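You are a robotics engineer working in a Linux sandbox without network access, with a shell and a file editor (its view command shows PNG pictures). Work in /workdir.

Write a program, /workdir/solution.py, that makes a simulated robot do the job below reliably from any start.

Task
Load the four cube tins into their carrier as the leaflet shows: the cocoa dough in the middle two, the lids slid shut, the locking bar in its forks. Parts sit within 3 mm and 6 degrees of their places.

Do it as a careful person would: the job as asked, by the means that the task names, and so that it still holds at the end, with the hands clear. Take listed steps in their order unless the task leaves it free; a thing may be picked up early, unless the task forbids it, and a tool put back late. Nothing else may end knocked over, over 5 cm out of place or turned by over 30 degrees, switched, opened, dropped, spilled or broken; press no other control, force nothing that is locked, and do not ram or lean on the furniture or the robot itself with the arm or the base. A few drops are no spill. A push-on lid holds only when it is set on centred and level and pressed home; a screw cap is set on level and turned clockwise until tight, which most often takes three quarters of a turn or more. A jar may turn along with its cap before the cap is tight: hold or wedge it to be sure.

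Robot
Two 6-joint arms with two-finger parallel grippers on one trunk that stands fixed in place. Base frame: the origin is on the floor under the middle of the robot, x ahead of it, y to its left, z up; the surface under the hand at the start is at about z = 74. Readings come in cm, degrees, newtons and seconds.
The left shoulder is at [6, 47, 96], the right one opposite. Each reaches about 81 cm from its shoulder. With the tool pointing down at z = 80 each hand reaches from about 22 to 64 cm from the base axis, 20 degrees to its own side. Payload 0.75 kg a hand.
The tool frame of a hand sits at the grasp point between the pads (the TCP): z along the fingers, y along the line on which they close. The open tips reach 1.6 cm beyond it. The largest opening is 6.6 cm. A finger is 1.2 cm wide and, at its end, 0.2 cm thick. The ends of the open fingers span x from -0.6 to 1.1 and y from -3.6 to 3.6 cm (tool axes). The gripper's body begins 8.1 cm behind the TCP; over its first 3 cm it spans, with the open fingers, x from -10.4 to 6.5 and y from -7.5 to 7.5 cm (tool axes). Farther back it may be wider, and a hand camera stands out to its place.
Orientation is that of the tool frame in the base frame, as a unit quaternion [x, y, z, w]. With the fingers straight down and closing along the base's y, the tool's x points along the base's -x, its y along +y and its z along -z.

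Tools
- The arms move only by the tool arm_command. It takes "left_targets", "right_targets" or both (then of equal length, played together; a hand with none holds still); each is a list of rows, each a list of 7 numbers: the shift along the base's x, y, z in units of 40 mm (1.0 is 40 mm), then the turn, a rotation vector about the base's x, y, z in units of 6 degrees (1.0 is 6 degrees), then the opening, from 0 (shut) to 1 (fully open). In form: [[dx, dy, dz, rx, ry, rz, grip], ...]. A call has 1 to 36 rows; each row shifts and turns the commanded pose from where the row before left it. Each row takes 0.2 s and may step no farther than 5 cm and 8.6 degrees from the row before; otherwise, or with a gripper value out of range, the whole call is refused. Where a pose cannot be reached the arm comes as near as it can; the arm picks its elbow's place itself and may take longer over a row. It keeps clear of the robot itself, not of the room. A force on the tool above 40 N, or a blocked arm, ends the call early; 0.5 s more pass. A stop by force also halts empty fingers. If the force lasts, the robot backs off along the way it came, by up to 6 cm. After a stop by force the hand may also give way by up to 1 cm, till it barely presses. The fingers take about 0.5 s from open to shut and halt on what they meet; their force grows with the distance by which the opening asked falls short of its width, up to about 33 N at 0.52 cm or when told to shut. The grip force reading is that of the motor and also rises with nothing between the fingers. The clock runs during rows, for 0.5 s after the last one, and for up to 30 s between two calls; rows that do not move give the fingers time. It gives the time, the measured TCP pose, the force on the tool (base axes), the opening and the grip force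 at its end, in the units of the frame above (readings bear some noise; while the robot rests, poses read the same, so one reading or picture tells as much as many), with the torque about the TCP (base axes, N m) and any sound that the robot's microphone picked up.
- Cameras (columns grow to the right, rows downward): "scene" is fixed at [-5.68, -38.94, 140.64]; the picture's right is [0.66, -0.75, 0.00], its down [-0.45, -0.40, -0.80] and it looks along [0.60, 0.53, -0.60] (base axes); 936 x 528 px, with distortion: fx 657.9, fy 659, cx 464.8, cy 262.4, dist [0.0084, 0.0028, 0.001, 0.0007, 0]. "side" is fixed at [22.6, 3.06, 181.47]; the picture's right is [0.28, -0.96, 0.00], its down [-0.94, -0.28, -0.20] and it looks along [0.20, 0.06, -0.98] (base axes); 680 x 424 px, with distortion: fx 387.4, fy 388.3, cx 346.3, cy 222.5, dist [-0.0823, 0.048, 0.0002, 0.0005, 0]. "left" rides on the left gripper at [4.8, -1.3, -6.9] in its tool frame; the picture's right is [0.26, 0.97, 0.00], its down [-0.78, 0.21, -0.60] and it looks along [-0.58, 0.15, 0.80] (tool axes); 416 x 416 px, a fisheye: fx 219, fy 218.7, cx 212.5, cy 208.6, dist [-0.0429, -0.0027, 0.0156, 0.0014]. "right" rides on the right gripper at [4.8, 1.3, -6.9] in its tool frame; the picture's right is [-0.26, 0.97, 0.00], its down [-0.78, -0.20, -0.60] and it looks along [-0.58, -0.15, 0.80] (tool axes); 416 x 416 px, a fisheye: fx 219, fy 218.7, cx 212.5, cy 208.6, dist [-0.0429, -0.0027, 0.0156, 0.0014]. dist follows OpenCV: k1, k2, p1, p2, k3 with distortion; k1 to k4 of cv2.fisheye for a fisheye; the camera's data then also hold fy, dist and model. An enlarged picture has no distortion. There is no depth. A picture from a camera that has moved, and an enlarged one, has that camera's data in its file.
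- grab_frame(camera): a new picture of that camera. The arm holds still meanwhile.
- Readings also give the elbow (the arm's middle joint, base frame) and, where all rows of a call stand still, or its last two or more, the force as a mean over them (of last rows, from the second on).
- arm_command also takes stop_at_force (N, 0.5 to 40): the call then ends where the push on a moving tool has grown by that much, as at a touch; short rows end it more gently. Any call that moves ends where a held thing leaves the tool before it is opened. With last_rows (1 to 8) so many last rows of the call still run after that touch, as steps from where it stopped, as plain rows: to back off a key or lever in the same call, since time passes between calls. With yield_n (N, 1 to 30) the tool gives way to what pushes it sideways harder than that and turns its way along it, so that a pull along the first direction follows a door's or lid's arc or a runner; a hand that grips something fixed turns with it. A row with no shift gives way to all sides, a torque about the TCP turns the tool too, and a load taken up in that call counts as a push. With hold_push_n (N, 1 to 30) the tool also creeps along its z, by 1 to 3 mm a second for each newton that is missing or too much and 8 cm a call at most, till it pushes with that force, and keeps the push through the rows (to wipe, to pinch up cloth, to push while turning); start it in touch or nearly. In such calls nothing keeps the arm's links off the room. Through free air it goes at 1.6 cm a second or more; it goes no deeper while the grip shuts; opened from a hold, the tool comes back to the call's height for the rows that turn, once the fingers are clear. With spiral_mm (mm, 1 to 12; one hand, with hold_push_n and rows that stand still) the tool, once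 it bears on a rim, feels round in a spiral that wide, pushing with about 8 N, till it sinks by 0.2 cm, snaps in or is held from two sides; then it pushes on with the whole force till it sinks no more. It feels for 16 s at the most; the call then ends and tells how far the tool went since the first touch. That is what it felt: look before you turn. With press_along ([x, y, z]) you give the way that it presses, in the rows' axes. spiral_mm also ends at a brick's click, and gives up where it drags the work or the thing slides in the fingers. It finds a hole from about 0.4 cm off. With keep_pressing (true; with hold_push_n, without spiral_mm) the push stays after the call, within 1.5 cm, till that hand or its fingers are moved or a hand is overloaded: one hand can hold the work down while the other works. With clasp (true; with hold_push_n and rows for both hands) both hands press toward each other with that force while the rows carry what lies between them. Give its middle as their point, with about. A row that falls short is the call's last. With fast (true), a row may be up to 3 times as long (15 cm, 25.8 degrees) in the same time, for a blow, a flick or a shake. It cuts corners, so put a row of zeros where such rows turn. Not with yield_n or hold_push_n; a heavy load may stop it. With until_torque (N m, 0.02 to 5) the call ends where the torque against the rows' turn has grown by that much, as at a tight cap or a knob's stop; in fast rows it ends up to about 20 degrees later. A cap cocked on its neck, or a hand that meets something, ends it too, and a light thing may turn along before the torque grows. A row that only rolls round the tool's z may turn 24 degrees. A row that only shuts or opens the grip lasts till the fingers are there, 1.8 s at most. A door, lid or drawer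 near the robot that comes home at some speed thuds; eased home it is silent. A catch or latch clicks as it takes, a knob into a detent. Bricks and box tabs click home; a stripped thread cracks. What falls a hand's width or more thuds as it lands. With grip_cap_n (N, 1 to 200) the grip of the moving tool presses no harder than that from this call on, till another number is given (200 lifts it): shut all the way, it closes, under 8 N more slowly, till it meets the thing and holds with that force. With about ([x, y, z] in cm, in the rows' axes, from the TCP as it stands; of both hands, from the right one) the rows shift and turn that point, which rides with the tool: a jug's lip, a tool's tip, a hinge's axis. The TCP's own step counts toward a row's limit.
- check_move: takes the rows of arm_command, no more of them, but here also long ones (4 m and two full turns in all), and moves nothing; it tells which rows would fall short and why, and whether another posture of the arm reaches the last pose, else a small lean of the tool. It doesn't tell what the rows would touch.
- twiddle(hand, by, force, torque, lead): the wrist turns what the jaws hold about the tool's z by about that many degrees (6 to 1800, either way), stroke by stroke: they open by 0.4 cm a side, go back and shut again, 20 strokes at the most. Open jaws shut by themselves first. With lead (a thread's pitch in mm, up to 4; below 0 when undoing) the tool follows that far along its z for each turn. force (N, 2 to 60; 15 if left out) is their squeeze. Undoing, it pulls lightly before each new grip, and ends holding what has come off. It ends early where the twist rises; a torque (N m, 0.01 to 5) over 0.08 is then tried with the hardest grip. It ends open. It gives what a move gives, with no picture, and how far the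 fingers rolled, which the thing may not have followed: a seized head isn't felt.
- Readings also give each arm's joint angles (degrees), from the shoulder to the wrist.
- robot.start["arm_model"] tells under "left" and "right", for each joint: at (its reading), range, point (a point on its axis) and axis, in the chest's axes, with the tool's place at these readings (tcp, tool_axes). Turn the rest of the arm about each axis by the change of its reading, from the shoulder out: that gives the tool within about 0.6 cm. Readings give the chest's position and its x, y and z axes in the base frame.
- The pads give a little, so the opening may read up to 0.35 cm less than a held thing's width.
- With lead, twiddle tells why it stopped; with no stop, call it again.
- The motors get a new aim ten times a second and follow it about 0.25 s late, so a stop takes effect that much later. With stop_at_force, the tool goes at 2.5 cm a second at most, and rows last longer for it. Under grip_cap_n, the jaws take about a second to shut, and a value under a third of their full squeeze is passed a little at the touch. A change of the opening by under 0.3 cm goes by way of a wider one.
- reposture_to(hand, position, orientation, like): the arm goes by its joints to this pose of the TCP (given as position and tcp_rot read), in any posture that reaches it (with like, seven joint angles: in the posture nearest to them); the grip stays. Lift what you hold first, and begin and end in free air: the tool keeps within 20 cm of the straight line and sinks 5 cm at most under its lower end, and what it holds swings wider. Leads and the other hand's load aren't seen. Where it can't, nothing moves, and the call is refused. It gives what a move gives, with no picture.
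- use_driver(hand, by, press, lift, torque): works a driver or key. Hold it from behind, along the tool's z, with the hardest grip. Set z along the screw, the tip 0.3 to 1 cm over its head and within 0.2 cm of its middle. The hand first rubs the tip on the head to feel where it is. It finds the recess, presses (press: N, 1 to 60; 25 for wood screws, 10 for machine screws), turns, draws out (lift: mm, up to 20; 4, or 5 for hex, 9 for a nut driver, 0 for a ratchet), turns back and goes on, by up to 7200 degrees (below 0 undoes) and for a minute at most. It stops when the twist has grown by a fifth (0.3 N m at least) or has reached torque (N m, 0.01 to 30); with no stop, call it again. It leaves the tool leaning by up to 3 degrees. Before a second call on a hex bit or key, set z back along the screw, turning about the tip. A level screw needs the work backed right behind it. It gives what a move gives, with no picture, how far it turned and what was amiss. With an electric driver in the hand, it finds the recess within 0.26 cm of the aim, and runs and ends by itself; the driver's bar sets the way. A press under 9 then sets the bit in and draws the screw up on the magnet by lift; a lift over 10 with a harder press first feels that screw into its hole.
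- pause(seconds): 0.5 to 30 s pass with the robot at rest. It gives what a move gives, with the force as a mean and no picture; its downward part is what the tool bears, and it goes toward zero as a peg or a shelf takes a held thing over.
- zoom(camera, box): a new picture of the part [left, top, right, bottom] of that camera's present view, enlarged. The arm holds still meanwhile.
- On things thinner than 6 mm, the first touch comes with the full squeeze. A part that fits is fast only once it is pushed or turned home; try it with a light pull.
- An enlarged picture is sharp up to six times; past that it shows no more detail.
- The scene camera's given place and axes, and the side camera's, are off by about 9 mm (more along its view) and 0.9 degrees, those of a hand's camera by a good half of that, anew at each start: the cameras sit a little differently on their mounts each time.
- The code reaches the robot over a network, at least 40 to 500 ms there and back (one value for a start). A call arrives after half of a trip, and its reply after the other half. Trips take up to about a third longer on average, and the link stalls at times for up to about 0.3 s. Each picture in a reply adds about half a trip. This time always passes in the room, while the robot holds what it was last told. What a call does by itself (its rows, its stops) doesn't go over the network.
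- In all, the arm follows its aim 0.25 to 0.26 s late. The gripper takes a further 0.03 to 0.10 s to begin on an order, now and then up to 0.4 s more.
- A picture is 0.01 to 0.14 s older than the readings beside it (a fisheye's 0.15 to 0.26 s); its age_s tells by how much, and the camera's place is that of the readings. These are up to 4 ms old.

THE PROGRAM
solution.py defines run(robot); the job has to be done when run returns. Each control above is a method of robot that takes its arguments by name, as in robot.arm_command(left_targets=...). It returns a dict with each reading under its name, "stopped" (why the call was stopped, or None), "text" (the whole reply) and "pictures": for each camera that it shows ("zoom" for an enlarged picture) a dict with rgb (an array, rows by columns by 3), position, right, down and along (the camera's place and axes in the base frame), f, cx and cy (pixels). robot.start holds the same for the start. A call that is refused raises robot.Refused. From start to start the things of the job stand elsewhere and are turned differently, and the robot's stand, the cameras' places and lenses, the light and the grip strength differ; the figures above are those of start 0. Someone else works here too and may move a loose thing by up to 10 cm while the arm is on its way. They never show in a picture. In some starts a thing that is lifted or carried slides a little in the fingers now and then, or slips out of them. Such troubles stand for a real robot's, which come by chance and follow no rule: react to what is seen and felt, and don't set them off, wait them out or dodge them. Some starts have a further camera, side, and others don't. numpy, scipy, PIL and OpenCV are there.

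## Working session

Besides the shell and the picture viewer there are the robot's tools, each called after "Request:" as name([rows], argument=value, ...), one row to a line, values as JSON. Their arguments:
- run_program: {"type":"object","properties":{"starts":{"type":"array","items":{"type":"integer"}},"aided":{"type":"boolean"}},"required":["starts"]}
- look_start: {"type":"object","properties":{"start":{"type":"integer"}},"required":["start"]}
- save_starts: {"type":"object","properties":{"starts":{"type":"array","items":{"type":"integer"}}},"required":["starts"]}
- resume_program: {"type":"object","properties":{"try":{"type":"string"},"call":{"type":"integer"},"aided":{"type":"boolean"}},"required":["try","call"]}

Start 0 reads:
time_s: 0.0
left_position: [32.91, 71.38, 104.55]
left_tcp_rot: [-0.002, 1.0, -0.009, -0.011]
left_force: [-0.2, 0.1, 0.2]
left_torque: [-0.02, 0.01, 0.01]
left_width: 6.62
left_finger_force: 0.1
left_joint angles: [-42.2, 1.8, 0.0, 90.7, 0.0, 89.1, -42.0]
left_elbow: [11.17, 51.51, 125.76]
right_position: [41.26, -22.96, 98.8]
right_tcp_rot: [-0.002, 1.0, -0.004, -0.007]
right_force: [-0.2, 0.3, 0.3]
right_torque: [-0.01, -0.01, 0.0]
right_width: 6.6
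right_finger_force: 0.1
right_joint angles: [34.3, 14.7, 0.0, 84.4, 0.0, 81.9, 34.0]
right_elbow: [17.23, -39.48, 123.35]
chest position: [0.0, -0.0, 96.0]
chest axes: [[1.0, 0.0004, 0.0], [-0.0004, 1.0, 0.0], [0.0, 0.0, 1.0]]
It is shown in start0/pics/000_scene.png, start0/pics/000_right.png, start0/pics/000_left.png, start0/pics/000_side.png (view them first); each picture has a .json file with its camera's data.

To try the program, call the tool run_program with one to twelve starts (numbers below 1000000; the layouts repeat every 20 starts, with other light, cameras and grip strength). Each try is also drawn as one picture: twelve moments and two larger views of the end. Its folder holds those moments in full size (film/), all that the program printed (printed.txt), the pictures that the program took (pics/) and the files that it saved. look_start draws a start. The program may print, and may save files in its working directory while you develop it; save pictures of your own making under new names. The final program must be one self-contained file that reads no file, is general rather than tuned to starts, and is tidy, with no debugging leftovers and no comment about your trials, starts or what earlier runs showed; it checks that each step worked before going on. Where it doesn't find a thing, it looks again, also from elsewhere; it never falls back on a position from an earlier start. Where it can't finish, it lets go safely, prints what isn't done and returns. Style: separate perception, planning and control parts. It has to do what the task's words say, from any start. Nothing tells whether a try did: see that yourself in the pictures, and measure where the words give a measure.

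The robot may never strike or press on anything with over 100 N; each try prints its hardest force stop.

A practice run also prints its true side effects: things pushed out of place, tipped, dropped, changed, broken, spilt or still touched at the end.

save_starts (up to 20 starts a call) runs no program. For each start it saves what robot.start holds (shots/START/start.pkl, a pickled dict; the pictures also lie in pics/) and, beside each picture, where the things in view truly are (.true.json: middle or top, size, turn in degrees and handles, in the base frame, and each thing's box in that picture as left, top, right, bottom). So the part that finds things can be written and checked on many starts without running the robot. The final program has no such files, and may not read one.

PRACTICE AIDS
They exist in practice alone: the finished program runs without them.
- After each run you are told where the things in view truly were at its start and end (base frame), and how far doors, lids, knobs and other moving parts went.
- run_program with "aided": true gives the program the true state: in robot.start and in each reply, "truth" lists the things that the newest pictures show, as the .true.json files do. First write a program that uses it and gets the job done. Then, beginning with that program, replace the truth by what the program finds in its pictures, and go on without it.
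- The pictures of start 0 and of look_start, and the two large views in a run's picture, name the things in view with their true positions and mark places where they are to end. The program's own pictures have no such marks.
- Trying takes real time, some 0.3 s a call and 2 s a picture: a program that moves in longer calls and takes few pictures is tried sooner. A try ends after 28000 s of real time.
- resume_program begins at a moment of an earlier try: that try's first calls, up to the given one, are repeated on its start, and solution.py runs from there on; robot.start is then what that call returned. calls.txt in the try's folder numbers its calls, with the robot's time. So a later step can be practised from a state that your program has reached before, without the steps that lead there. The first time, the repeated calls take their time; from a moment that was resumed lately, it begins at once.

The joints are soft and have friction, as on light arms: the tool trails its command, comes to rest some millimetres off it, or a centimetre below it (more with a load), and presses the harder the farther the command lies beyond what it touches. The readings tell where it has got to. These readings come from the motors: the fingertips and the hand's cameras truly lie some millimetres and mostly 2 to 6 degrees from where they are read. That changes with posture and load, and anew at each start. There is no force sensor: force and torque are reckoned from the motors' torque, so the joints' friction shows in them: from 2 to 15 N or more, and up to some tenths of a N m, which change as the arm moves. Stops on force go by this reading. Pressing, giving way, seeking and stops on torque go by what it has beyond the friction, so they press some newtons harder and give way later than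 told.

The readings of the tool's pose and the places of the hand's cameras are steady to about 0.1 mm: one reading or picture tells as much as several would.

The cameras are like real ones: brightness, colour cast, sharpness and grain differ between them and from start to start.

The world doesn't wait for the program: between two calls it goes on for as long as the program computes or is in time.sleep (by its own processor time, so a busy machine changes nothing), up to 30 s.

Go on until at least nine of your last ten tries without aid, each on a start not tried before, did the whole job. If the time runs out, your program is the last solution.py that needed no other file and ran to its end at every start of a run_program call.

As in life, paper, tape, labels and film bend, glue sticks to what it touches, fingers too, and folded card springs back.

```bash
cd /workdir; ls -laR . | head -50; cat start0/pics/*.json
```

```text
.:
total 16
drwxr-xr-x  4 agent agent 4096 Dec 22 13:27 .
drwxr-xr-x 22 root  root  4096 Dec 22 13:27 ..
drwxr-xr-x  2 agent agent 4096 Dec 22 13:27 pics
drwxr-xr-x  3 agent agent 4096 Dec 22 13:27 start0

./pics:
total 8
drwxr-xr-x 2 agent agent 4096 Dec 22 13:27 .
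drwxr-xr-x 4 agent agent 4096 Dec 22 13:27 ..

./start0:
total 12
drwxr-xr-x 3 agent agent 4096 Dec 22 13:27 .
drwxr-xr-x 4 agent agent 4096 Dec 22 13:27 ..
drwxr-xr-x 2 agent agent 4096 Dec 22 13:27 pics

./start0/pics:
total 1632
drwxr-xr-x 2 agent agent   4096 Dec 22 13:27 .
drwxr-xr-x 3 agent agent   4096 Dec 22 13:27 ..
-rw-r--r-- 1 agent agent    273 Jan  1  1970 000_left.json
-rw-r--r-- 1 agent agent 227031 Jan  1  1970 000_left.png
-rw-r--r-- 1 agent agent    275 Jan  1  1970 000_right.json
-rw-r--r-- 1 agent agent 233875 Jan  1  1970 000_right.png
-rw-r--r-- 1 agent agent    273 Jan  1  1970 000_scene.json
-rw-r--r-- 1 agent agent 706412 Jan  1  1970 000_scene.png
-rw-r--r-- 1 agent agent    271 Jan  1  1970 000_side.json
-rw-r--r-- 1 agent agent 468478 Jan  1  1970 000_side.png
{"position": [28.22, 70.2, 111.56], "right": [-0.2592, 0.9658, -0.0121], "down": [0.7865, 0.2183, 0.5777], "along": [0.5606, 0.1402, -0.8162], "f": 219.0, "cx": 212.5, "cy": 208.6, "fy": 218.7, "dist": [-0.0429, -0.0027, 0.0156, 0.0014], "model": "fisheye", "age_s": 0.227}{"position": [36.51, -21.61, 105.79], "right": [0.2527, 0.9675, -0.0118], "down": [0.7839, -0.1975, 0.5887], "along": [0.5672, -0.158, -0.8082], "f": 219.0, "cx": 212.5, "cy": 208.6, "fy": 218.7, "dist": [-0.0429, -0.0027, 0.0156, 0.0014], "model": "fisheye", "age_s": 0.226}{"position": [-5.68, -38.94, 140.64], "right": [0.6627, -0.7489, 0.0], "down": [-0.4504, -0.3986, -0.7989], "along": [0.5983, 0.5294, -0.6015], "f": 657.9, "cx": 464.8, "cy": 262.4, "fy": 659.0, "dist": [0.0084, 0.0028, 0.001, 0.0007, 0], "model": "radial", "age_s": 0.117}{"position": [22.6, 3.06, 181.47], "right": [0.2816, -0.9595, 0.0], "down": [-0.9395, -0.2757, -0.2033], "along": [0.1951, 0.0573, -0.9791], "f": 387.4, "cx": 346.3, "cy": 222.5, "fy":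 388.3, "dist": [-0.0823, 0.048, 0.0002, 0.0005, 0], "model": "radial", "age_s": 0.124}
```

View /workdir/start0/pics/000_scene.png

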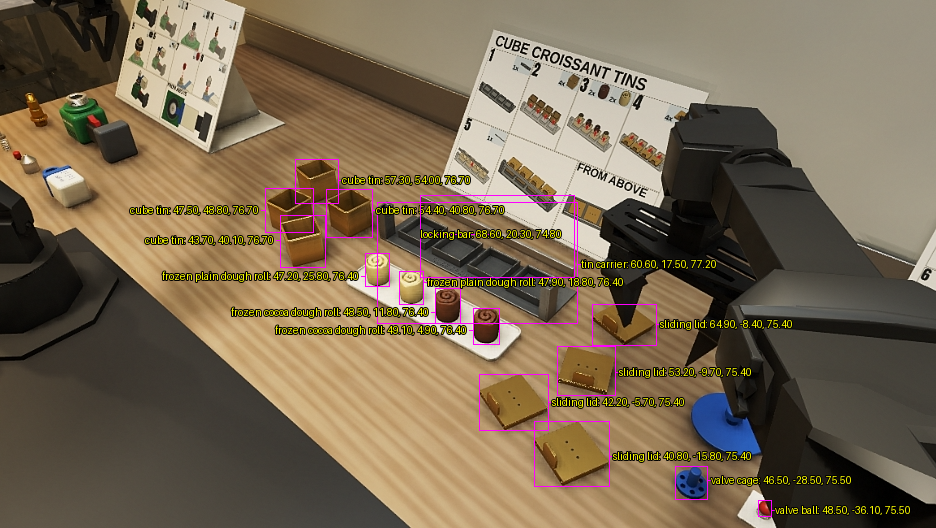

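View /workdir/start0/pics/000_right.png

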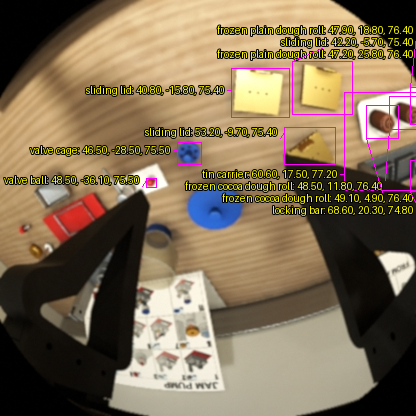

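View /workdir/start0/pics/000_left.png

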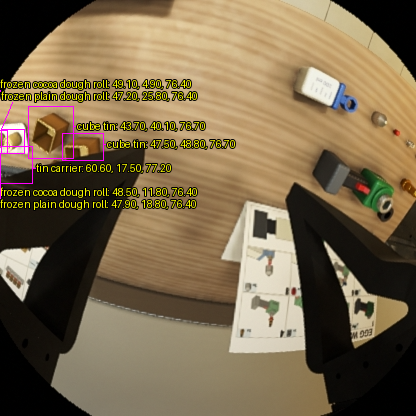

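View /workdir/start0/pics/000_side.png

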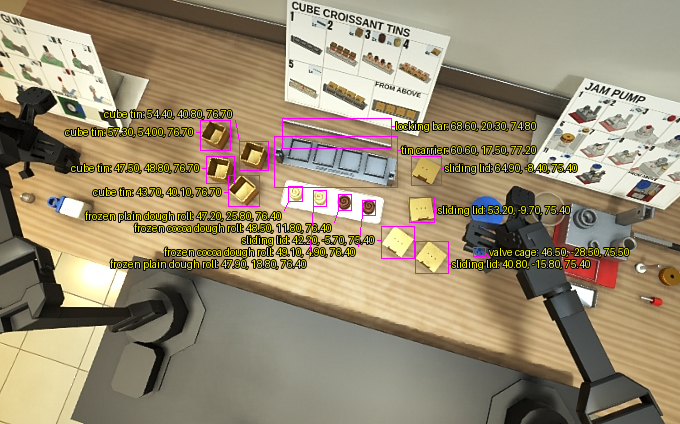

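Request:
save_starts(starts=[0,1,2,3,4,5,6,7,8,9,10,11,12,13,14,15,16,17,18,19])

```text
shots/0: start.pkl, pics/000_scene.true.json, pics/000_right.true.json, pics/000_left.true.json, pics/000_side.true.json
shots/1: start.pkl, pics/000_scene.true.json, pics/000_right.true.json, pics/000_left.true.json, pics/000_side.true.json
shots/2: start.pkl, pics/000_scene.true.json, pics/000_right.true.json, pics/000_left.true.json, pics/000_side.true.json
shots/3: start.pkl, pics/000_scene.true.json, pics/000_right.true.json, pics/000_left.true.json, pics/000_side.true.json
shots/4: start.pkl, pics/000_scene.true.json, pics/000_right.true.json, pics/000_left.true.json, pics/000_side.true.json
shots/5: start.pkl, pics/000_scene.true.json, pics/000_right.true.json, pics/000_left.true.json, pics/000_side.true.json
shots/6: start.pkl, pics/000_scene.true.json, pics/000_right.true.json, pics/000_left.true.json, pics/000_side.true.json
shots/7: start.pkl, pics/000_scene.true.json, pics/000_right.true.json, pics/000_left.true.json, pics/000_side.true.json
shots/8: start.pkl, pics/000_scene.true.json, pics/000_right.true.json, pics/000_left.true.json, pics/000_side.true.json
shots/9: start.pkl, pics/000_scene.true.json, pics/000_right.true.json, pics/000_left.true.json, pics/000_side.true.json
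shots/10: start.pkl, pics/000_scene.true.json, pics/000_right.true.json, pics/000_left.true.json, pics/000_side.true.json
shots/11: start.pkl, pics/000_scene.true.json, pics/000_right.true.json, pics/000_left.true.json, pics/000_side.true.json
shots/12: start.pkl, pics/000_scene.true.json, pics/000_right.true.json, pics/000_left.true.json, pics/000_side.true.json
shots/13: start.pkl, pics/000_scene.true.json, pics/000_right.true.json, pics/000_left.true.json, pics/000_side.true.json
shots/14: start.pkl, pics/000_scene.true.json, pics/000_right.true.json, pics/000_left.true.json, pics/000_side.true.json
shots/15: start.pkl, pics/000_scene.true.json, pics/000_right.true.json, pics/000_left.true.json, pics/000_side.true.json
shots/16: start.pkl, pics/000_scene.true.json, pics/000_right.true.json, pics/000_left.true.json, pics/000_side.true.json
shots/17: start.pkl, pics/000_scene.true.json, pics/000_right.true.json, pics/000_left.true.json, pics/000_side.true.json
shots/18: start.pkl, pics/000_scene.true.json, pics/000_right.true.json, pics/000_left.true.json, pics/000_side.true.json
shots/19: start.pkl, pics/000_scene.true.json, pics/000_right.true.json, pics/000_left.true.json, pics/000_side.true.json
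```

```bash
cd /workdir; ls -R shots | head -40; cat shots/0/pics/*scene*.true.json; nproc; free -g; python3 -V; python3 -c "import cv2, scipy, numpy; print(cv2.__version__, scipy.__version__, numpy.__version__)"; pip list 2>/dev/null
```

```text
shots:
0
1
10
11
12
13
14
15
16
17
18
19
2
3
4
5
6
7
8
9

shots/0:
pics
start.pkl

shots/0/pics:
000_left.json
000_left.png
000_left.true.json
000_right.json
000_right.png
000_right.true.json
000_scene.json
000_scene.png
000_scene.true.json
000_side.json
000_side.png
000_side.true.json

{"time_s": 0.0, "things": [{"name": "tin carrier", "centre": [60.6, 17.5, 77.2], "size": [34.4, 8.7, 6.4], "yaw": -86.0, "tilt": 0, "foot_top_z": [74.0, 80.4], "box": [377, 202, 577, 323]}, {"name": "cube tin", "centre": [43.7, 40.1, 76.7], "size": [5.9, 5.9, 5.4], "yaw": -114.0, "tilt": 0, "foot_top_z": [74.0, 79.4], "box": [280, 215, 325, 267]}, {"name": "frozen plain dough roll", "centre": [47.2, 25.8, 76.4], "size": [3.7, 3.7, 4.0], "yaw": -85.0, "tilt": 0, "foot_top_z": [74.4, 78.4], "box": [365, 253, 389, 286]}, {"name": "sliding lid", "centre": [42.2, -5.7, 75.4], "size": [6.6, 6.3, 2.7], "yaw": -110.0, "tilt": 0, "foot_top_z": [74.0, 76.7], "box": [479, 374, 548, 430]}, {"name": "cube tin", "centre": [47.5, 48.8, 76.7], "size": [5.9, 5.9, 5.4], "yaw": -84.0, "tilt": 0, "foot_top_z": [74.0, 79.4], "box": [265, 188, 313, 232]}, {"name": "frozen cocoa dough roll", "centre": [48.5, 11.8, 76.4], "size": [3.7, 3.7, 4.0], "yaw": -15.0, "tilt": 0, "foot_top_z": [74.4, 78.4], "box": [435, 288, 460, 323]}, {"name": "sliding lid", "centre": [40.8, -15.8, 75.4], "size": [6.6, 6.3, 2.7], "yaw": -113.0, "tilt": 0, "foot_top_z": [74.0, 76.7], "box": [534, 421, 609, 486]}, {"name": "cube tin", "centre": [54.4, 40.8, 76.7], "size": [5.9, 5.9, 5.4], "yaw":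 -92.0, "tilt": 0, "foot_top_z": [74.0, 79.4], "box": [326, 189, 372, 237]}, {"name": "frozen cocoa dough roll", "centre": [49.1, 4.9, 76.4], "size": [3.7, 3.7, 4.0], "yaw": 55.0, "tilt": 0, "foot_top_z": [74.4, 78.4], "box": [473, 308, 499, 344]}, {"name": "sliding lid", "centre": [64.9, -8.4, 75.4], "size": [6.6, 6.3, 2.7], "yaw": -103.0, "tilt": 0, "foot_top_z": [74.0, 76.7], "box": [592, 304, 656, 345]}, {"name": "cube tin", "centre": [57.3, 54.0, 76.7], "size": [5.9, 5.9, 5.4], "yaw": -98.0, "tilt": 0, "foot_top_z": [74.0, 79.4], "box": [295, 159, 338, 203]}, {"name": "frozen plain dough roll", "centre": [47.9, 18.8, 76.4], "size": [3.7, 3.7, 4.0], "yaw": 125.0, "tilt": 0, "foot_top_z": [74.4, 78.4], "box": [399, 271, 423, 304]}, {"name": "sliding lid", "centre": [53.2, -9.7, 75.4], "size": [6.6, 6.3, 2.7], "yaw": -67.0, "tilt": 0, "foot_top_z": [74.0, 76.7], "box": [557, 346, 615, 395]}, {"name": "locking bar", "centre": [68.6, 20.3, 74.8], "size": [33.6, 0.6, 1.7], "yaw": -88.0, "tilt": 0, "foot_top_z": [74.0, 75.7], "box": [420, 195, 574, 277]}, {"name": "valve cage", "centre": [46.5, -28.5, 75.5], "size": [3.5, 3.5, 3.0], "yaw": -90.0, "tilt": 0, "foot_top_z": [74.0, 77.0], "box": [675, 466, 707, 499]}, {"name": "valve ball", "centre": [48.5, -36.1, 75.5], "size": [1.6, 1.6, 1.6], "yaw": -90.0, "tilt": 0, "foot_top_z": [74.7, 76.3], "box": [758, 500, 771, 516]}]}2
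               total        used        free      shared  buff/cache   available
Mem:               3           0           3           0           0           3
Swap:              0           0           0
Python 3.13.15
4.12.0 1.16.1 2.3.5
```

```bash
cd /workdir; cat > t1.py <<'E'
import pickle, json, numpy as np
s=pickle.load(open('shots/0/start.pkl','rb'))
for k,v in s.items():
    if k=='pictures':
        for c,p in v.items(): print(c,{a:(b if a!='rgb' else b.shape) for a,b in p.items()})
    else: print(k, v)
for i in range(20):
    s=pickle.load(open(f'shots/{i}/start.pkl','rb'))
    print('-----',i, s['left_position'], s['right_position'], s['chest position'], s['chest axes'][0], {c:(p['position'],p['rgb'].shape, p['f']) for c,p in s['pictures'].items() if c in('scene','side')})
    th={}
    for c in s['pictures']:
        for t in json.load(open(f'shots/{i}/pics/000_{c}.true.json'))['things']:
            th[(t['name'],tuple(t['centre']))]=t
    for k in sorted(th):
        t=th[k]
        if any(w in t['name'] for w in ('tin','roll','sliding lid','locking bar')): print('   ',t['name'],t['centre'],t['size'],t['yaw'],t['tilt'])
E
python3 t1.py > t1.out; head -150 t1.out
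```

```text
stopped None
text time_s: 0.0
left_position: [32.91, 71.38, 104.55]
left_tcp_rot: [-0.002, 1.0, -0.009, -0.011]
left_force: [-0.2, 0.1, 0.2]
left_torque: [-0.02, 0.01, 0.01]
left_width: 6.62
left_finger_force: 0.1
left_joint angles: [-42.2, 1.8, 0.0, 90.7, 0.0, 89.1, -42.0]
left_elbow: [11.17, 51.51, 125.76]
right_position: [41.26, -22.96, 98.8]
right_tcp_rot: [-0.002, 1.0, -0.004, -0.007]
right_force: [-0.2, 0.3, 0.3]
right_torque: [-0.01, -0.01, 0.0]
right_width: 6.6
right_finger_force: 0.1
right_joint angles: [34.3, 14.7, 0.0, 84.4, 0.0, 81.9, 34.0]
right_elbow: [17.23, -39.48, 123.35]
chest position: [0.0, -0.0, 96.0]
chest axes: [[1.0, 0.0004, 0.0], [-0.0004, 1.0, 0.0], [0.0, 0.0, 1.0]]
time_s 0.0
left_position [32.91, 71.38, 104.55]
left_tcp_rot [-0.002, 1.0, -0.009, -0.011]
left_force [-0.2, 0.1, 0.2]
left_torque [-0.02, 0.01, 0.01]
left_width 6.62
left_finger_force 0.1
left_joint angles [-42.2, 1.8, 0.0, 90.7, 0.0, 89.1, -42.0]
left_elbow [11.17, 51.51, 125.76]
right_position [41.26, -22.96, 98.8]
right_tcp_rot [-0.002, 1.0, -0.004, -0.007]
right_force [-0.2, 0.3, 0.3]
right_torque [-0.01, -0.01, 0.0]
right_width 6.6
right_finger_force 0.1
right_joint angles [34.3, 14.7, 0.0, 84.4, 0.0, 81.9, 34.0]
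right_elbow [17.23, -39.48, 123.35]
chest position [0.0, -0.0, 96.0]
chest axes [[1.0, 0.0004, 0.0], [-0.0004, 1.0, 0.0], [0.0, 0.0, 1.0]]
scene {'position': array([ -5.68, -38.94, 140.64]), 'right': array([ 0.6627, -0.7489,  0.    ]), 'down': array([-0.4504, -0.3986, -0.7989]), 'along': array([ 0.5983,  0.5294, -0.6015]), 'f': 657.9, 'cx': 464.8, 'cy': 262.4, 'fy': 659.0, 'dist': array([0.0084, 0.0028, 0.001 , 0.0007, 0.    ]), 'model': 'radial', 'age_s': 0.117, 'rgb': (528, 936, 3)}
right {'position': array([ 36.51, -21.61, 105.79]), 'right': array([ 0.2527,  0.9675, -0.0118]), 'down': array([ 0.7839, -0.1975,  0.5887]), 'along': array([ 0.5672, -0.158 , -0.8082]), 'f': 219.0, 'cx': 212.5, 'cy': 208.6, 'fy': 218.7, 'dist': array([-0.0429, -0.0027,  0.0156,  0.0014]), 'model': 'fisheye', 'age_s': 0.226, 'rgb': (416, 416, 3)}
left {'position': array([ 28.22,  70.2 , 111.56]), 'right': array([-0.2592,  0.9658, -0.0121]), 'down': array([0.7865, 0.2183, 0.5777]), 'along': array([ 0.5606,  0.1402, -0.8162]), 'f': 219.0, 'cx': 212.5, 'cy': 208.6, 'fy': 218.7, 'dist': array([-0.0429, -0.0027,  0.0156,  0.0014]), 'model': 'fisheye', 'age_s': 0.227, 'rgb': (416, 416, 3)}
side {'position': array([ 22.6 ,   3.06, 181.47]), 'right': array([ 0.2816, -0.9595,  0.    ]), 'down': array([-0.9395, -0.2757, -0.2033]), 'along': array([ 0.1951,  0.0573, -0.9791]), 'f': 387.4, 'cx': 346.3, 'cy': 222.5, 'fy': 388.3, 'dist': array([-0.0823,  0.048 ,  0.0002,  0.0005,  0.    ]), 'model': 'radial', 'age_s': 0.124, 'rgb': (424, 680, 3)}
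arm_model {'left': {'at': [-42.17, 1.79, 0.0, 90.67, -0.02, 89.12, -42.01], 'range': [[-175.0, 175.0], [-104.0, 70.0], [0.0, 0.0], [2.0, 178.0], [-175.0, 175.0], [-105.0, 126.0], [-175.0, 175.0]], 'point': [[6.0, 47.0, -4.8], [6.0, 47.0, 0.0], [6.0, 47.0, 0.0], [11.11, 51.63, 29.8], [25.92, 65.04, 28.94], [33.32, 71.75, 28.51], [33.1, 71.55, 18.04]], 'axis': [[0.0, 0.0, -1.0], [-0.6713, 0.7412, 0.0], [0.0, 0.0, 0.0], [-0.6713, 0.7412, 0.0], [-0.7405, -0.6707, 0.043], [-0.6713, 0.7412, 0.0004], [0.0208, 0.0183, 0.9996]], 'slides': [False, False, False, False, False, False, False], 'tcp': [32.91, 71.38, 8.54], 'tool_axes': [[-0.9998, -0.0033, 0.0201], [-0.0037, 0.9998, -0.0183], [-0.02, -0.0183, -0.9996]]}, 'right': {'at': [34.3, 14.68, 0.0, 84.39, 0.0, 81.9, 34.04], 'range': [[-175.0, 175.0], [-104.0, 70.0], [0.0, 0.0], [2.0, 178.0], [-175.0, 175.0], [-105.0, 126.0], [-175.0, 175.0]], 'point': [[6.0, -47.0, -4.81], [6.0, -47.0, 0.0], [6.0, -47.0, 0.0], [17.04, -39.47, 27.51], [33.36, -28.34, 24.36], [41.51, -22.78, 22.78], [41.37, -22.88, 12.31]], 'axis': [[0.0, 0.0, 1.0], [-0.5635, 0.8261, 0.0], [0.0, 0.0, 0.0], [-0.5635, 0.8261, 0.0], [0.8158, 0.5564, -0.1577], [-0.5635, 0.8261, -0.0001], [-0.014, -0.0096, -0.9999]], 'slides': [False, False, False, False, False, False, False], 'tcp': [41.24, -22.97, 2.81], 'tool_axes': [[-0.9999, -0.0036, 0.0133], [-0.0038, 0.9999, -0.0096], [-0.0132, -0.0096, -0.9999]]}}
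----- 0 [32.91, 71.38, 104.55] [41.26, -22.96, 98.8] [0.0, -0.0, 96.0] [1.0, 0.0004, 0.0] {'scene': (array([ -5.68, -38.94, 140.64]), (528, 936, 3), 657.9), 'side': (array([ 22.6 ,   3.06, 181.47]), (424, 680, 3), 387.4)}
    cube tin [43.7, 40.1, 76.7] [5.9, 5.9, 5.4] -114.0 0
    cube tin [47.5, 48.8, 76.7] [5.9, 5.9, 5.4] -84.0 0
    cube tin [54.4, 40.8, 76.7] [5.9, 5.9, 5.4] -92.0 0
    cube tin [57.3, 54.0, 76.7] [5.9, 5.9, 5.4] -98.0 0
    frozen cocoa dough roll [48.5, 11.8, 76.4] [3.7, 3.7, 4.0] -15.0 0
    frozen cocoa dough roll [49.1, 4.9, 76.4] [3.7, 3.7, 4.0] 55.0 0
    frozen plain dough roll [47.2, 25.8, 76.4] [3.7, 3.7, 4.0] -85.0 0
    frozen plain dough roll [47.9, 18.8, 76.4] [3.7, 3.7, 4.0] 125.0 0
    locking bar [68.6, 20.3, 74.8] [33.6, 0.6, 1.7] -88.0 0
    sliding lid [40.8, -15.8, 75.4] [6.6, 6.3, 2.7] -113.0 0
    sliding lid [42.2, -5.7, 75.4] [6.6, 6.3, 2.7] -110.0 0
    sliding lid [53.2, -9.7, 75.4] [6.6, 6.3, 2.7] -67.0 0
    sliding lid [64.9, -8.4, 75.4] [6.6, 6.3, 2.7] -103.0 0
    tin carrier [60.6, 17.5, 77.2] [34.4, 8.7, 6.4] -86.0 0
----- 1 [27.49, 8.84, 105.52] [33.08, -12.21, 103.42] [0.01, -0.02, 96.0] [1.0, 0.0004, 0.0] {'scene': (array([ 20.61,  78.83, 151.38]), (528, 936, 3), 594.2), 'side': (array([ 2.0430e+01, -1.0000e-02,  1.7899e+02]), (424, 680, 3), 376.2)}
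    cube tin [34.1, 43.2, 76.7] [5.9, 5.9, 5.4] -86.0 0
    cube tin [40.3, 35.2, 76.7] [5.9, 5.9, 5.4] -90.0 0
    cube tin [47.9, 43.5, 76.7] [5.9, 5.9, 5.4] -99.0 0
    cube tin [59.2, 39.2, 76.7] [5.9, 5.9, 5.4] -90.0 0
    frozen cocoa dough roll [42.7, 4.5, 76.4] [3.7, 3.7, 4.0] 50.0 0
    frozen cocoa dough roll [42.7, 11.5, 76.4] [3.7, 3.7, 4.0] -20.0 0
    frozen plain dough roll [42.8, 18.5, 76.4] [3.7, 3.7, 4.0] 120.0 0
    frozen plain dough roll [42.8, 25.5, 76.4] [3.7, 3.7, 4.0] -90.0 0
    locking bar [69.1, 15.2, 74.8] [33.6, 0.6, 1.7] -85.0 0
    sliding lid [33.4, -7.4, 75.4] [6.6, 6.3, 2.7] -86.0 0
    sliding lid [42.9, -5.3, 75.4] [6.6, 6.3, 2.7] -99.0 0
    sliding lid [54.0, -6.4, 75.4] [6.6, 6.3, 2.7] -81.0 0
    sliding lid [65.7, -15.6, 75.4] [6.6, 6.3, 2.7] -86.0 0
    tin carrier [58.7, 17.1, 77.2] [34.4, 8.7, 6.4] -93.0 0
----- 2 [37.86, 17.43, 97.81] [26.41, -11.57, 107.15] [0.01, -0.02, 96.0] [1.0, 0.0, 0.0] {'scene': (array([ 25.44, -54.47, 145.48]), (528, 936, 3), 626.0), 'side': (array([ 17.9 ,  40.68, 176.34]), (424, 680, 3), 419.8)}
    cube tin [39.8, 50.1, 76.7] [5.9, 5.9, 5.4] -54.0 0
    cube tin [43.0, 39.6, 76.7] [5.9, 5.9, 5.4] -119.0 0
    cube tin [56.2, 44.0, 76.7] [5.9, 5.9, 5.4] -88.0 0
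    cube tin [65.0, 45.0, 76.7] [5.9, 5.9, 5.4] -110.0 0
    frozen cocoa dough roll [42.2, 8.3, 76.4] [3.7, 3.7, 4.0] 43.0 0
    frozen cocoa dough roll [43.1, 15.2, 76.4] [3.7, 3.7, 4.0] -27.0 0
    frozen plain dough roll [43.9, 22.1, 76.4] [3.7, 3.7, 4.0] 113.0 0
    frozen plain dough roll [44.8, 29.1, 76.4] [3.7, 3.7, 4.0] -97.0 0
    locking bar [71.0, 22.9, 74.8] [33.6, 0.6, 1.7] -95.0 0
    sliding lid [38.9, -16.7, 75.4] [6.6, 6.3, 2.7] -88.0 0
    sliding lid [42.1, -1.3, 75.4] [6.6, 6.3, 2.7] -93.0 0
    sliding lid [54.0, -6.7, 75.4] [6.6, 6.3, 2.7] -98.0 0
    sliding lid [65.7, -14.7, 75.4] [6.6, 6.3, 2.7] -112.0 0
    tin carrier [57.6, 17.1, 77.2] [34.4, 8.7, 6.4] -98.0 0
----- 3 [33.96, 9.61, 104.08] [43.98, -24.41, 98.91] [-0.0, 0.0, 95.98] [1.0, 0.0, 0.0] {'scene': (array([ 34.04,  92.43, 137.17]), (528, 936, 3), 552.8), 'side': (array([ 27.7 ,   1.92, 178.7 ]), (424, 680, 3), 360.2)}
    cube tin [42.3, 39.4, 76.7] [5.9, 5.9, 5.4] -87.0 0
    cube tin [42.9, 52.2, 76.7] [5.9, 5.9, 5.4] -97.0 0
    cube tin [62.3, 53.9, 76.7] [5.9, 5.9, 5.4] -90.0 0
    cube tin [65.0, 44.5, 76.7] [5.9, 5.9, 5.4] -75.0 0
    frozen cocoa dough roll [44.2, 8.6, 76.4] [3.7, 3.7, 4.0] 49.0 0
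    frozen cocoa dough roll [44.3, 15.6, 76.4] [3.7, 3.7, 4.0] -21.0 0
    frozen plain dough roll [44.4, 22.6, 76.4] [3.7, 3.7, 4.0] 119.0 0
    frozen plain dough roll [44.5, 29.6, 76.4] [3.7, 3.7, 4.0] -91.0 0
    locking bar [68.3, 19.8, 74.8] [33.6, 0.6, 1.7] -87.0 0
    sliding lid [41.6, -16.0, 75.4] [6.6, 6.3, 2.7] -57.0 0
    sliding lid [46.5, -6.1, 75.4] [6.6, 6.3, 2.7] -94.0 0
    sliding lid [55.6, -17.4, 75.4] [6.6, 6.3, 2.7] -112.0 0
    sliding lid [59.7, -6.0, 75.4] [6.6, 6.3, 2.7] -120.0 0
    tin carrier [60.1, 17.8, 77.2] [34.4, 8.7, 6.4] -92.0 0
----- 4 [32.56, 13.68, 103.36] [26.91, -10.42, 106.16] [-0.0, 0.01, 96.0] [1.0, 0.0, 0.0] {'scene': (array([ 27.42,  88.02, 143.45]), (528, 936, 3), 553.2), 'side': (array([ 28.84,  15.82, 180.21]), (424, 680, 3), 539.1)}
    cube tin [40.5, 50.9, 76.7] [5.9, 5.9, 5.4] -123.0 0
    cube tin [41.7, 39.1, 76.7] [5.9, 5.9, 5.4] -106.0 0
    cube tin [50.6, 39.2, 76.7] [5.9, 5.9, 5.4] -88.0 0
    cube tin [64.7, 48.3, 76.7] [5.9, 5.9, 5.4] -54.0 0
    frozen cocoa dough roll [41.9, 8.1, 76.4] [3.7, 3.7, 4.0] 30.0 0
    frozen cocoa dough roll [44.3, 14.7, 76.4] [3.7, 3.7, 4.0] -40.0 0
    frozen plain dough roll [46.6, 21.3, 76.4] [3.7, 3.7, 4.0] 100.0 0
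    frozen plain dough roll [49.0, 27.9, 76.4] [3.7, 3.7, 4.0] -110.0 0
    locking bar [69.8, 24.3, 74.8] [33.6, 0.6, 1.7] -88.0 0
    sliding lid [45.8, -5.2, 75.4] [6.6, 6.3, 2.7] -119.0 0
    sliding lid [46.4, -16.0, 75.4] [6.6, 6.3, 2.7] -68.0 0
    sliding lid [58.0, -5.7, 75.4] [6.6, 6.3, 2.7] -94.0 0
    sliding lid [62.8, -16.8, 75.4] [6.6, 6.3, 2.7] -113.0 0
    tin carrier [62.6, 16.8, 77.2] [34.4, 8.7, 6.4] -89.0 0
----- 5 [33.05, 12.3, 98.26] [38.23, -16.51, 97.93] [0.0, 0.01, 95.99] [1.0, 0.0, 0.0] {'scene': (array([ 25.34,  75.08, 155.6 ]), (528, 936, 3), 519.9), 'side': (array([ 32.44,   8.34, 179.01]), (424, 680, 3), 356.7)}
    cube tin [41.3, 41.2, 76.7] [5.9, 5.9, 5.4] -85.0 0
    cube tin [41.8, 50.7, 76.7] [5.9, 5.9, 5.4] -101.0 0
    cube tin [57.2, 40.7, 76.7] [5.9, 5.9, 5.4] -74.0 0
    cube tin [60.5, 51.6, 76.7] [5.9, 5.9, 5.4] -115.0 0
    frozen cocoa dough roll [44.1, 10.1, 76.4] [3.7, 3.7, 4.0] 45.0 0
    frozen cocoa dough roll [44.7, 17.0, 76.4] [3.7, 3.7, 4.0] -25.0 0
    frozen plain dough roll [45.3, 24.0, 76.4] [3.7, 3.7, 4.0] 115.0 0
    frozen plain dough roll [45.9, 31.0, 76.4] [3.7, 3.7, 4.0] -95.0 0
    locking bar [67.8, 12.0, 74.8] [33.6, 0.6, 1.7] -90.0 0
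    sliding lid [42.9, -13.9, 75.4] [6.6, 6.3, 2.7] -69.0 0
    sliding lid [44.7, -1.8, 75.4] [6.6, 6.3, 2.7] -110.0 0
    sliding lid [55.3, -16.6, 75.4] [6.6, 6.3, 2.7] -59.0 0
    sliding lid [55.8, -6.4, 75.4] [6.6, 6.3, 2.7] -91.0 0
    tin carrier [59.2, 16.5, 77.2] [34.4, 8.7, 6.4] -88.0 0
----- 6 [32.87, 12.83, 98.51] [36.86, -19.48, 99.82] [-0.02, 0.01, 96.01] [1.0, 0.0, 0.0] {'scene': (array([ 17.91,  86.46, 151.34]), (528, 936, 3), 702.4), 'side': (array([ 13.33,  60.17, 210.27]), (424, 680, 3), 539.1)}
    cube tin [35.4, 30.6, 76.7] [5.9, 5.9, 5.4] -89.0 0
    cube tin [48.5, 42.4, 76.7] [5.9, 5.9, 5.4] -93.0 0
    cube tin [61.3, 39.1, 76.7] [5.9, 5.9, 5.4] -92.0 0
    cube tin [64.1, 54.3, 76.7] [5.9, 5.9, 5.4] -76.0 0
    frozen cocoa dough roll [44.3, 4.5, 76.4] [3.7, 3.7, 4.0] 44.0 0
    frozen cocoa dough roll [45.0, 11.5, 76.4] [3.7, 3.7, 4.0] -26.0 0
    frozen plain dough roll [45.7, 18.4, 76.4] [3.7, 3.7, 4.0] 114.0 0
    frozen plain dough roll [46.4, 25.4, 76.4] [3.7, 3.7, 4.0] -96.0 0
    locking bar [69.5, 14.4, 74.8] [33.6, 0.6, 1.7] -87.0 0
    sliding lid [39.5, -15.6, 75.4] [6.6, 6.3, 2.7] -101.0 0
    sliding lid [41.1, -6.2, 75.4] [6.6, 6.3, 2.7] -95.0 0
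    sliding lid [52.7, -6.9, 75.4] [6.6, 6.3, 2.7] -94.0 0
    sliding lid [66.4, -17.2, 75.4] [6.6, 6.3, 2.7] -105.0 0
    tin carrier [61.1, 16.8, 77.2] [34.4, 8.7, 6.4] -93.0 0
----- 7 [33.56, 10.93, 97.41] [32.51, -13.75, 105.55] [0.01, 0.0, 96.0] [1.0, 0.0, 0.0] {'scene': (array([  4.14, 109.24, 161.11]), (528, 936, 3), 702.4), 'side': (array([ 29.16,  45.46, 174.47]), (424, 680, 3), 409.8)}
```

```bash
cd /workdir; cat > solution.py <<'E'
from PIL import Image
def run(robot):
    def z(cam,box,name):
        r=robot.zoom(camera=cam,box=box)
        p=r['pictures']['zoom']
        print(name,{a:(b if a!='rgb' else b.shape) for a,b in p.items()}, r.keys(), r['text'])
        Image.fromarray(p['rgb']).save(name+'.png')
    z('side',[275,0,455,125],'leaf')
    z('side',[280,10,370,70],'leaf1')
    z('side',[355,20,450,90],'leaf2')
    z('side',[280,55,375,120],'leaf3')
    z('side',[355,65,450,130],'leaf4')
    z('side',[270,110,400,195],'car')
    z('scene',[370,185,590,330],'car2')
    z('scene',[490,240,590,330],'car3')
    z('scene',[370,185,470,275],'car4')
    z('scene',[255,150,385,275],'tins')
    z('scene',[470,340,630,490],'lids')
    z('scene',[440,110,580,220],'leaf5')
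    z('scene',[470,40,610,150],'leaf6')
    z('scene',[560,60,700,170],'leaf7')
E
```

```text
(no output)
```

Request:
run_program(starts=[0])

```text
start 0: the program ran to its end; ended at 5 s after 14 calls; force stops 0; side effects: none; picture: runs/002_start0/film.png
truly, at the start (base frame, cm): tin carrier middle [60.6, 17.5, 77.2], turned -86.0 degrees; cube tin middle [43.7, 40.1, 76.7], turned -114.0 degrees; frozen plain dough roll middle [47.2, 25.8, 76.4], turned -85.0 degrees; sliding lid middle [42.2, -5.7, 75.4], turned -110.0 degrees; cube tin middle [47.5, 48.8, 76.7], turned -84.0 degrees; frozen cocoa dough roll middle [48.5, 11.8, 76.4], turned -15.0 degrees; sliding lid middle [40.8, -15.8, 75.4], turned -113.0 degrees; cube tin middle [54.4, 40.8, 76.7], turned -92.0 degrees; frozen cocoa dough roll middle [49.1, 4.9, 76.4], turned 55.0 degrees; sliding lid middle [64.9, -8.4, 75.4], turned -103.0 degrees; cube tin middle [57.3, 54.0, 76.7], turned -98.0 degrees; frozen plain dough roll middle [47.9, 18.8, 76.4], turned 125.0 degrees; sliding lid middle [53.2, -9.7, 75.4], turned -67.0 degrees; locking bar middle [68.6, 20.3, 74.8], turned -88.0 degrees; valve cage middle [46.5, -28.5, 75.5], turned -90.0 degrees; valve ball middle [48.5, -36.1, 75.5], turned -90.0 degrees
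truly, at the end (base frame, cm): tin carrier middle [60.6, 17.5, 77.2], turned -86.0 degrees; cube tin middle [43.7, 40.1, 76.7], turned -114.0 degrees; frozen plain dough roll middle [47.2, 25.8, 76.4], turned -85.0 degrees; sliding lid middle [42.2, -5.7, 75.4], turned -110.0 degrees; cube tin middle [47.5, 48.8, 76.7], turned -84.0 degrees; frozen cocoa dough roll middle [48.5, 11.8, 76.4], turned -15.0 degrees; sliding lid middle [40.8, -15.8, 75.4], turned -113.0 degrees; cube tin middle [54.4, 40.8, 76.7], turned -92.0 degrees; frozen cocoa dough roll middle [49.1, 4.9, 76.4], turned 55.0 degrees; sliding lid middle [64.9, -8.4, 75.4], turned -103.0 degrees; cube tin middle [57.3, 54.0, 76.7], turned -98.0 degrees; frozen plain dough roll middle [47.9, 18.8, 76.4], turned 125.0 degrees; sliding lid middle [53.2, -9.7, 75.4], turned -67.0 degrees; locking bar middle [68.6, 20.3, 74.8], turned -88.0 degrees; valve cage middle [46.5, -28.5, 75.5], turned -90.0 degrees; valve ball middle [48.5, -36.1, 75.5], turned -90.0 degrees
t has an f, cx and cy of its own', 'pictures']) 5.85 times; it has an f, cx and cy of its own
car4 {'position': array([ -5.68, -38.94, 140.64]), 'right': array([ 0.6627, -0.7489,  0.    ]), 'down': array([-0.4504, -0.3986, -0.7989]), 'along': array([ 0.5983,  0.5294, -0.6015]), 'f': 3847.5, 'cx': 730.0, 'cy': 452.1, 'age_s': 0.134, 'rgb': (526, 936, 3)} dict_keys(['stopped', 'text', '5.85 times; it has an f, cx and cy of its own', 'pictures']) 5.85 times; it has an f, cx and cy of its own
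tins {'position': array([ -5.68, -38.94, 140.64]), 'right': array([ 0.6627, -0.7489,  0.    ]), 'down': array([-0.4504, -0.3986, -0.7989]), 'along': array([ 0.5983,  0.5294, -0.6015]), 'f': 2770.7, 'cx': 1077.7, 'cy': 472.7, 'age_s': 0.116, 'rgb': (526, 936, 3)} dict_keys(['stopped', 'text', '4.21 times; it has an f, cx and cy of its own', 'pictures']) 4.21 times; it has an f, cx and cy of its own
lids {'position': array([ -5.68, -38.94, 140.64]), 'right': array([ 0.6627, -0.7489,  0.    ]), 'down': array([-0.4504, -0.3986, -0.7989]), 'along': array([ 0.5983,  0.5294, -0.6015]), 'f': 2315.2, 'cx': 168.7, 'cy': -272.2, 'age_s': 0.118, 'rgb': (526, 936, 3)} dict_keys(['stopped', 'text', '3.52 times; it has an f, cx and cy of its own', 'pictures']) 3.52 times; it has an f, cx and cy of its own
leaf5 {'position': array([ -5.68, -38.94, 140.64]), 'right': array([ 0.6627, -0.7489,  0.    ]), 'down': array([-0.4504, -0.3986, -0.7989]), 'along': array([ 0.5983,  0.5294, -0.6015]), 'f': 3148.9, 'cx': 251.8, 'cy': 728.1, 'age_s': 0.12, 'rgb': (526, 936, 3)} dict_keys(['stopped', 'text', '4.79 times; it has an f, cx and cy of its own', 'pictures']) 4.79 times; it has an f, cx and cy of its own
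leaf6 {'position': array([ -5.68, -38.94, 140.64]), 'right': array([ 0.6627, -0.7489,  0.    ]), 'down': array([-0.4504, -0.3986, -0.7989]), 'along': array([ 0.5983,  0.5294, -0.6015]), 'f': 3148.9, 'cx': 108.5, 'cy': 1062.5, 'age_s': 0.102, 'rgb': (526, 936, 3)} dict_keys(['stopped', 'text', '4.79 times; it has an f, cx and cy of its own', 'pictures']) 4.79 times; it has an f, cx and cy of its own
leaf7 {'position': array([ -5.68, -38.94, 140.64]), 'right': array([ 0.6627, -0.7489,  0.    ]), 'down': array([-0.4504, -0.3986, -0.7989]), 'along': array([ 0.5983,  0.5294, -0.6015]), 'f': 3148.9, 'cx': -321.4, 'cy': 966.8, 'age_s': 0.128, 'rgb': (526, 936, 3)} dict_keys(['stopped', 'text', '4.79 times; it has an f, cx and cy of its own', 'pictures']) 4.79 times; it has an f, cx and cy of its own
```

```bash
cd /workdir; ls -R runs | head -70; cat runs/002_start0/calls.txt
```

```text
runs:
002_start0

runs/002_start0:
calls.txt
car.png
car2.png
car3.png
car4.png
film
film.png
leaf.png
leaf1.png
leaf2.png
leaf3.png
leaf4.png
leaf5.png
leaf6.png
leaf7.png
lids.png
pics
printed.txt
solution.py
tins.png

runs/002_start0/film:
00_0s.png
01_0s.png
02_0s.png
03_0s.png
04_0s.png
05_0s.png
06_5s.png
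07_5s.png
08_5s.png
09_5s.png
10_5s.png
11_5s.png

runs/002_start0/pics:
000_left.json
000_left.png
000_right.json
000_right.png
000_scene.json
000_scene.png
000_side.json
000_side.png
001_zoom.json
001_zoom.png
002_zoom.json
002_zoom.png
003_zoom.json
003_zoom.png
004_zoom.json
004_zoom.png
005_zoom.json
005_zoom.png
006_zoom.json
006_zoom.png
007_zoom.json
007_zoom.png
008_zoom.json
008_zoom.png
009_zoom.json
009_zoom.png
010_zoom.json
010_zoom.png
011_zoom.json
011_zoom.png
1 0.1 s zoom
2 0.4 s zoom
3 0.7 s zoom
4 1.0 s zoom
5 1.4 s zoom
6 1.7 s zoom
7 1.9 s zoom
8 2.3 s zoom
9 2.7 s zoom
10 3.0 s zoom
11 3.4 s zoom
12 3.8 s zoom
13 4.1 s zoom
14 4.5 s zoom
```

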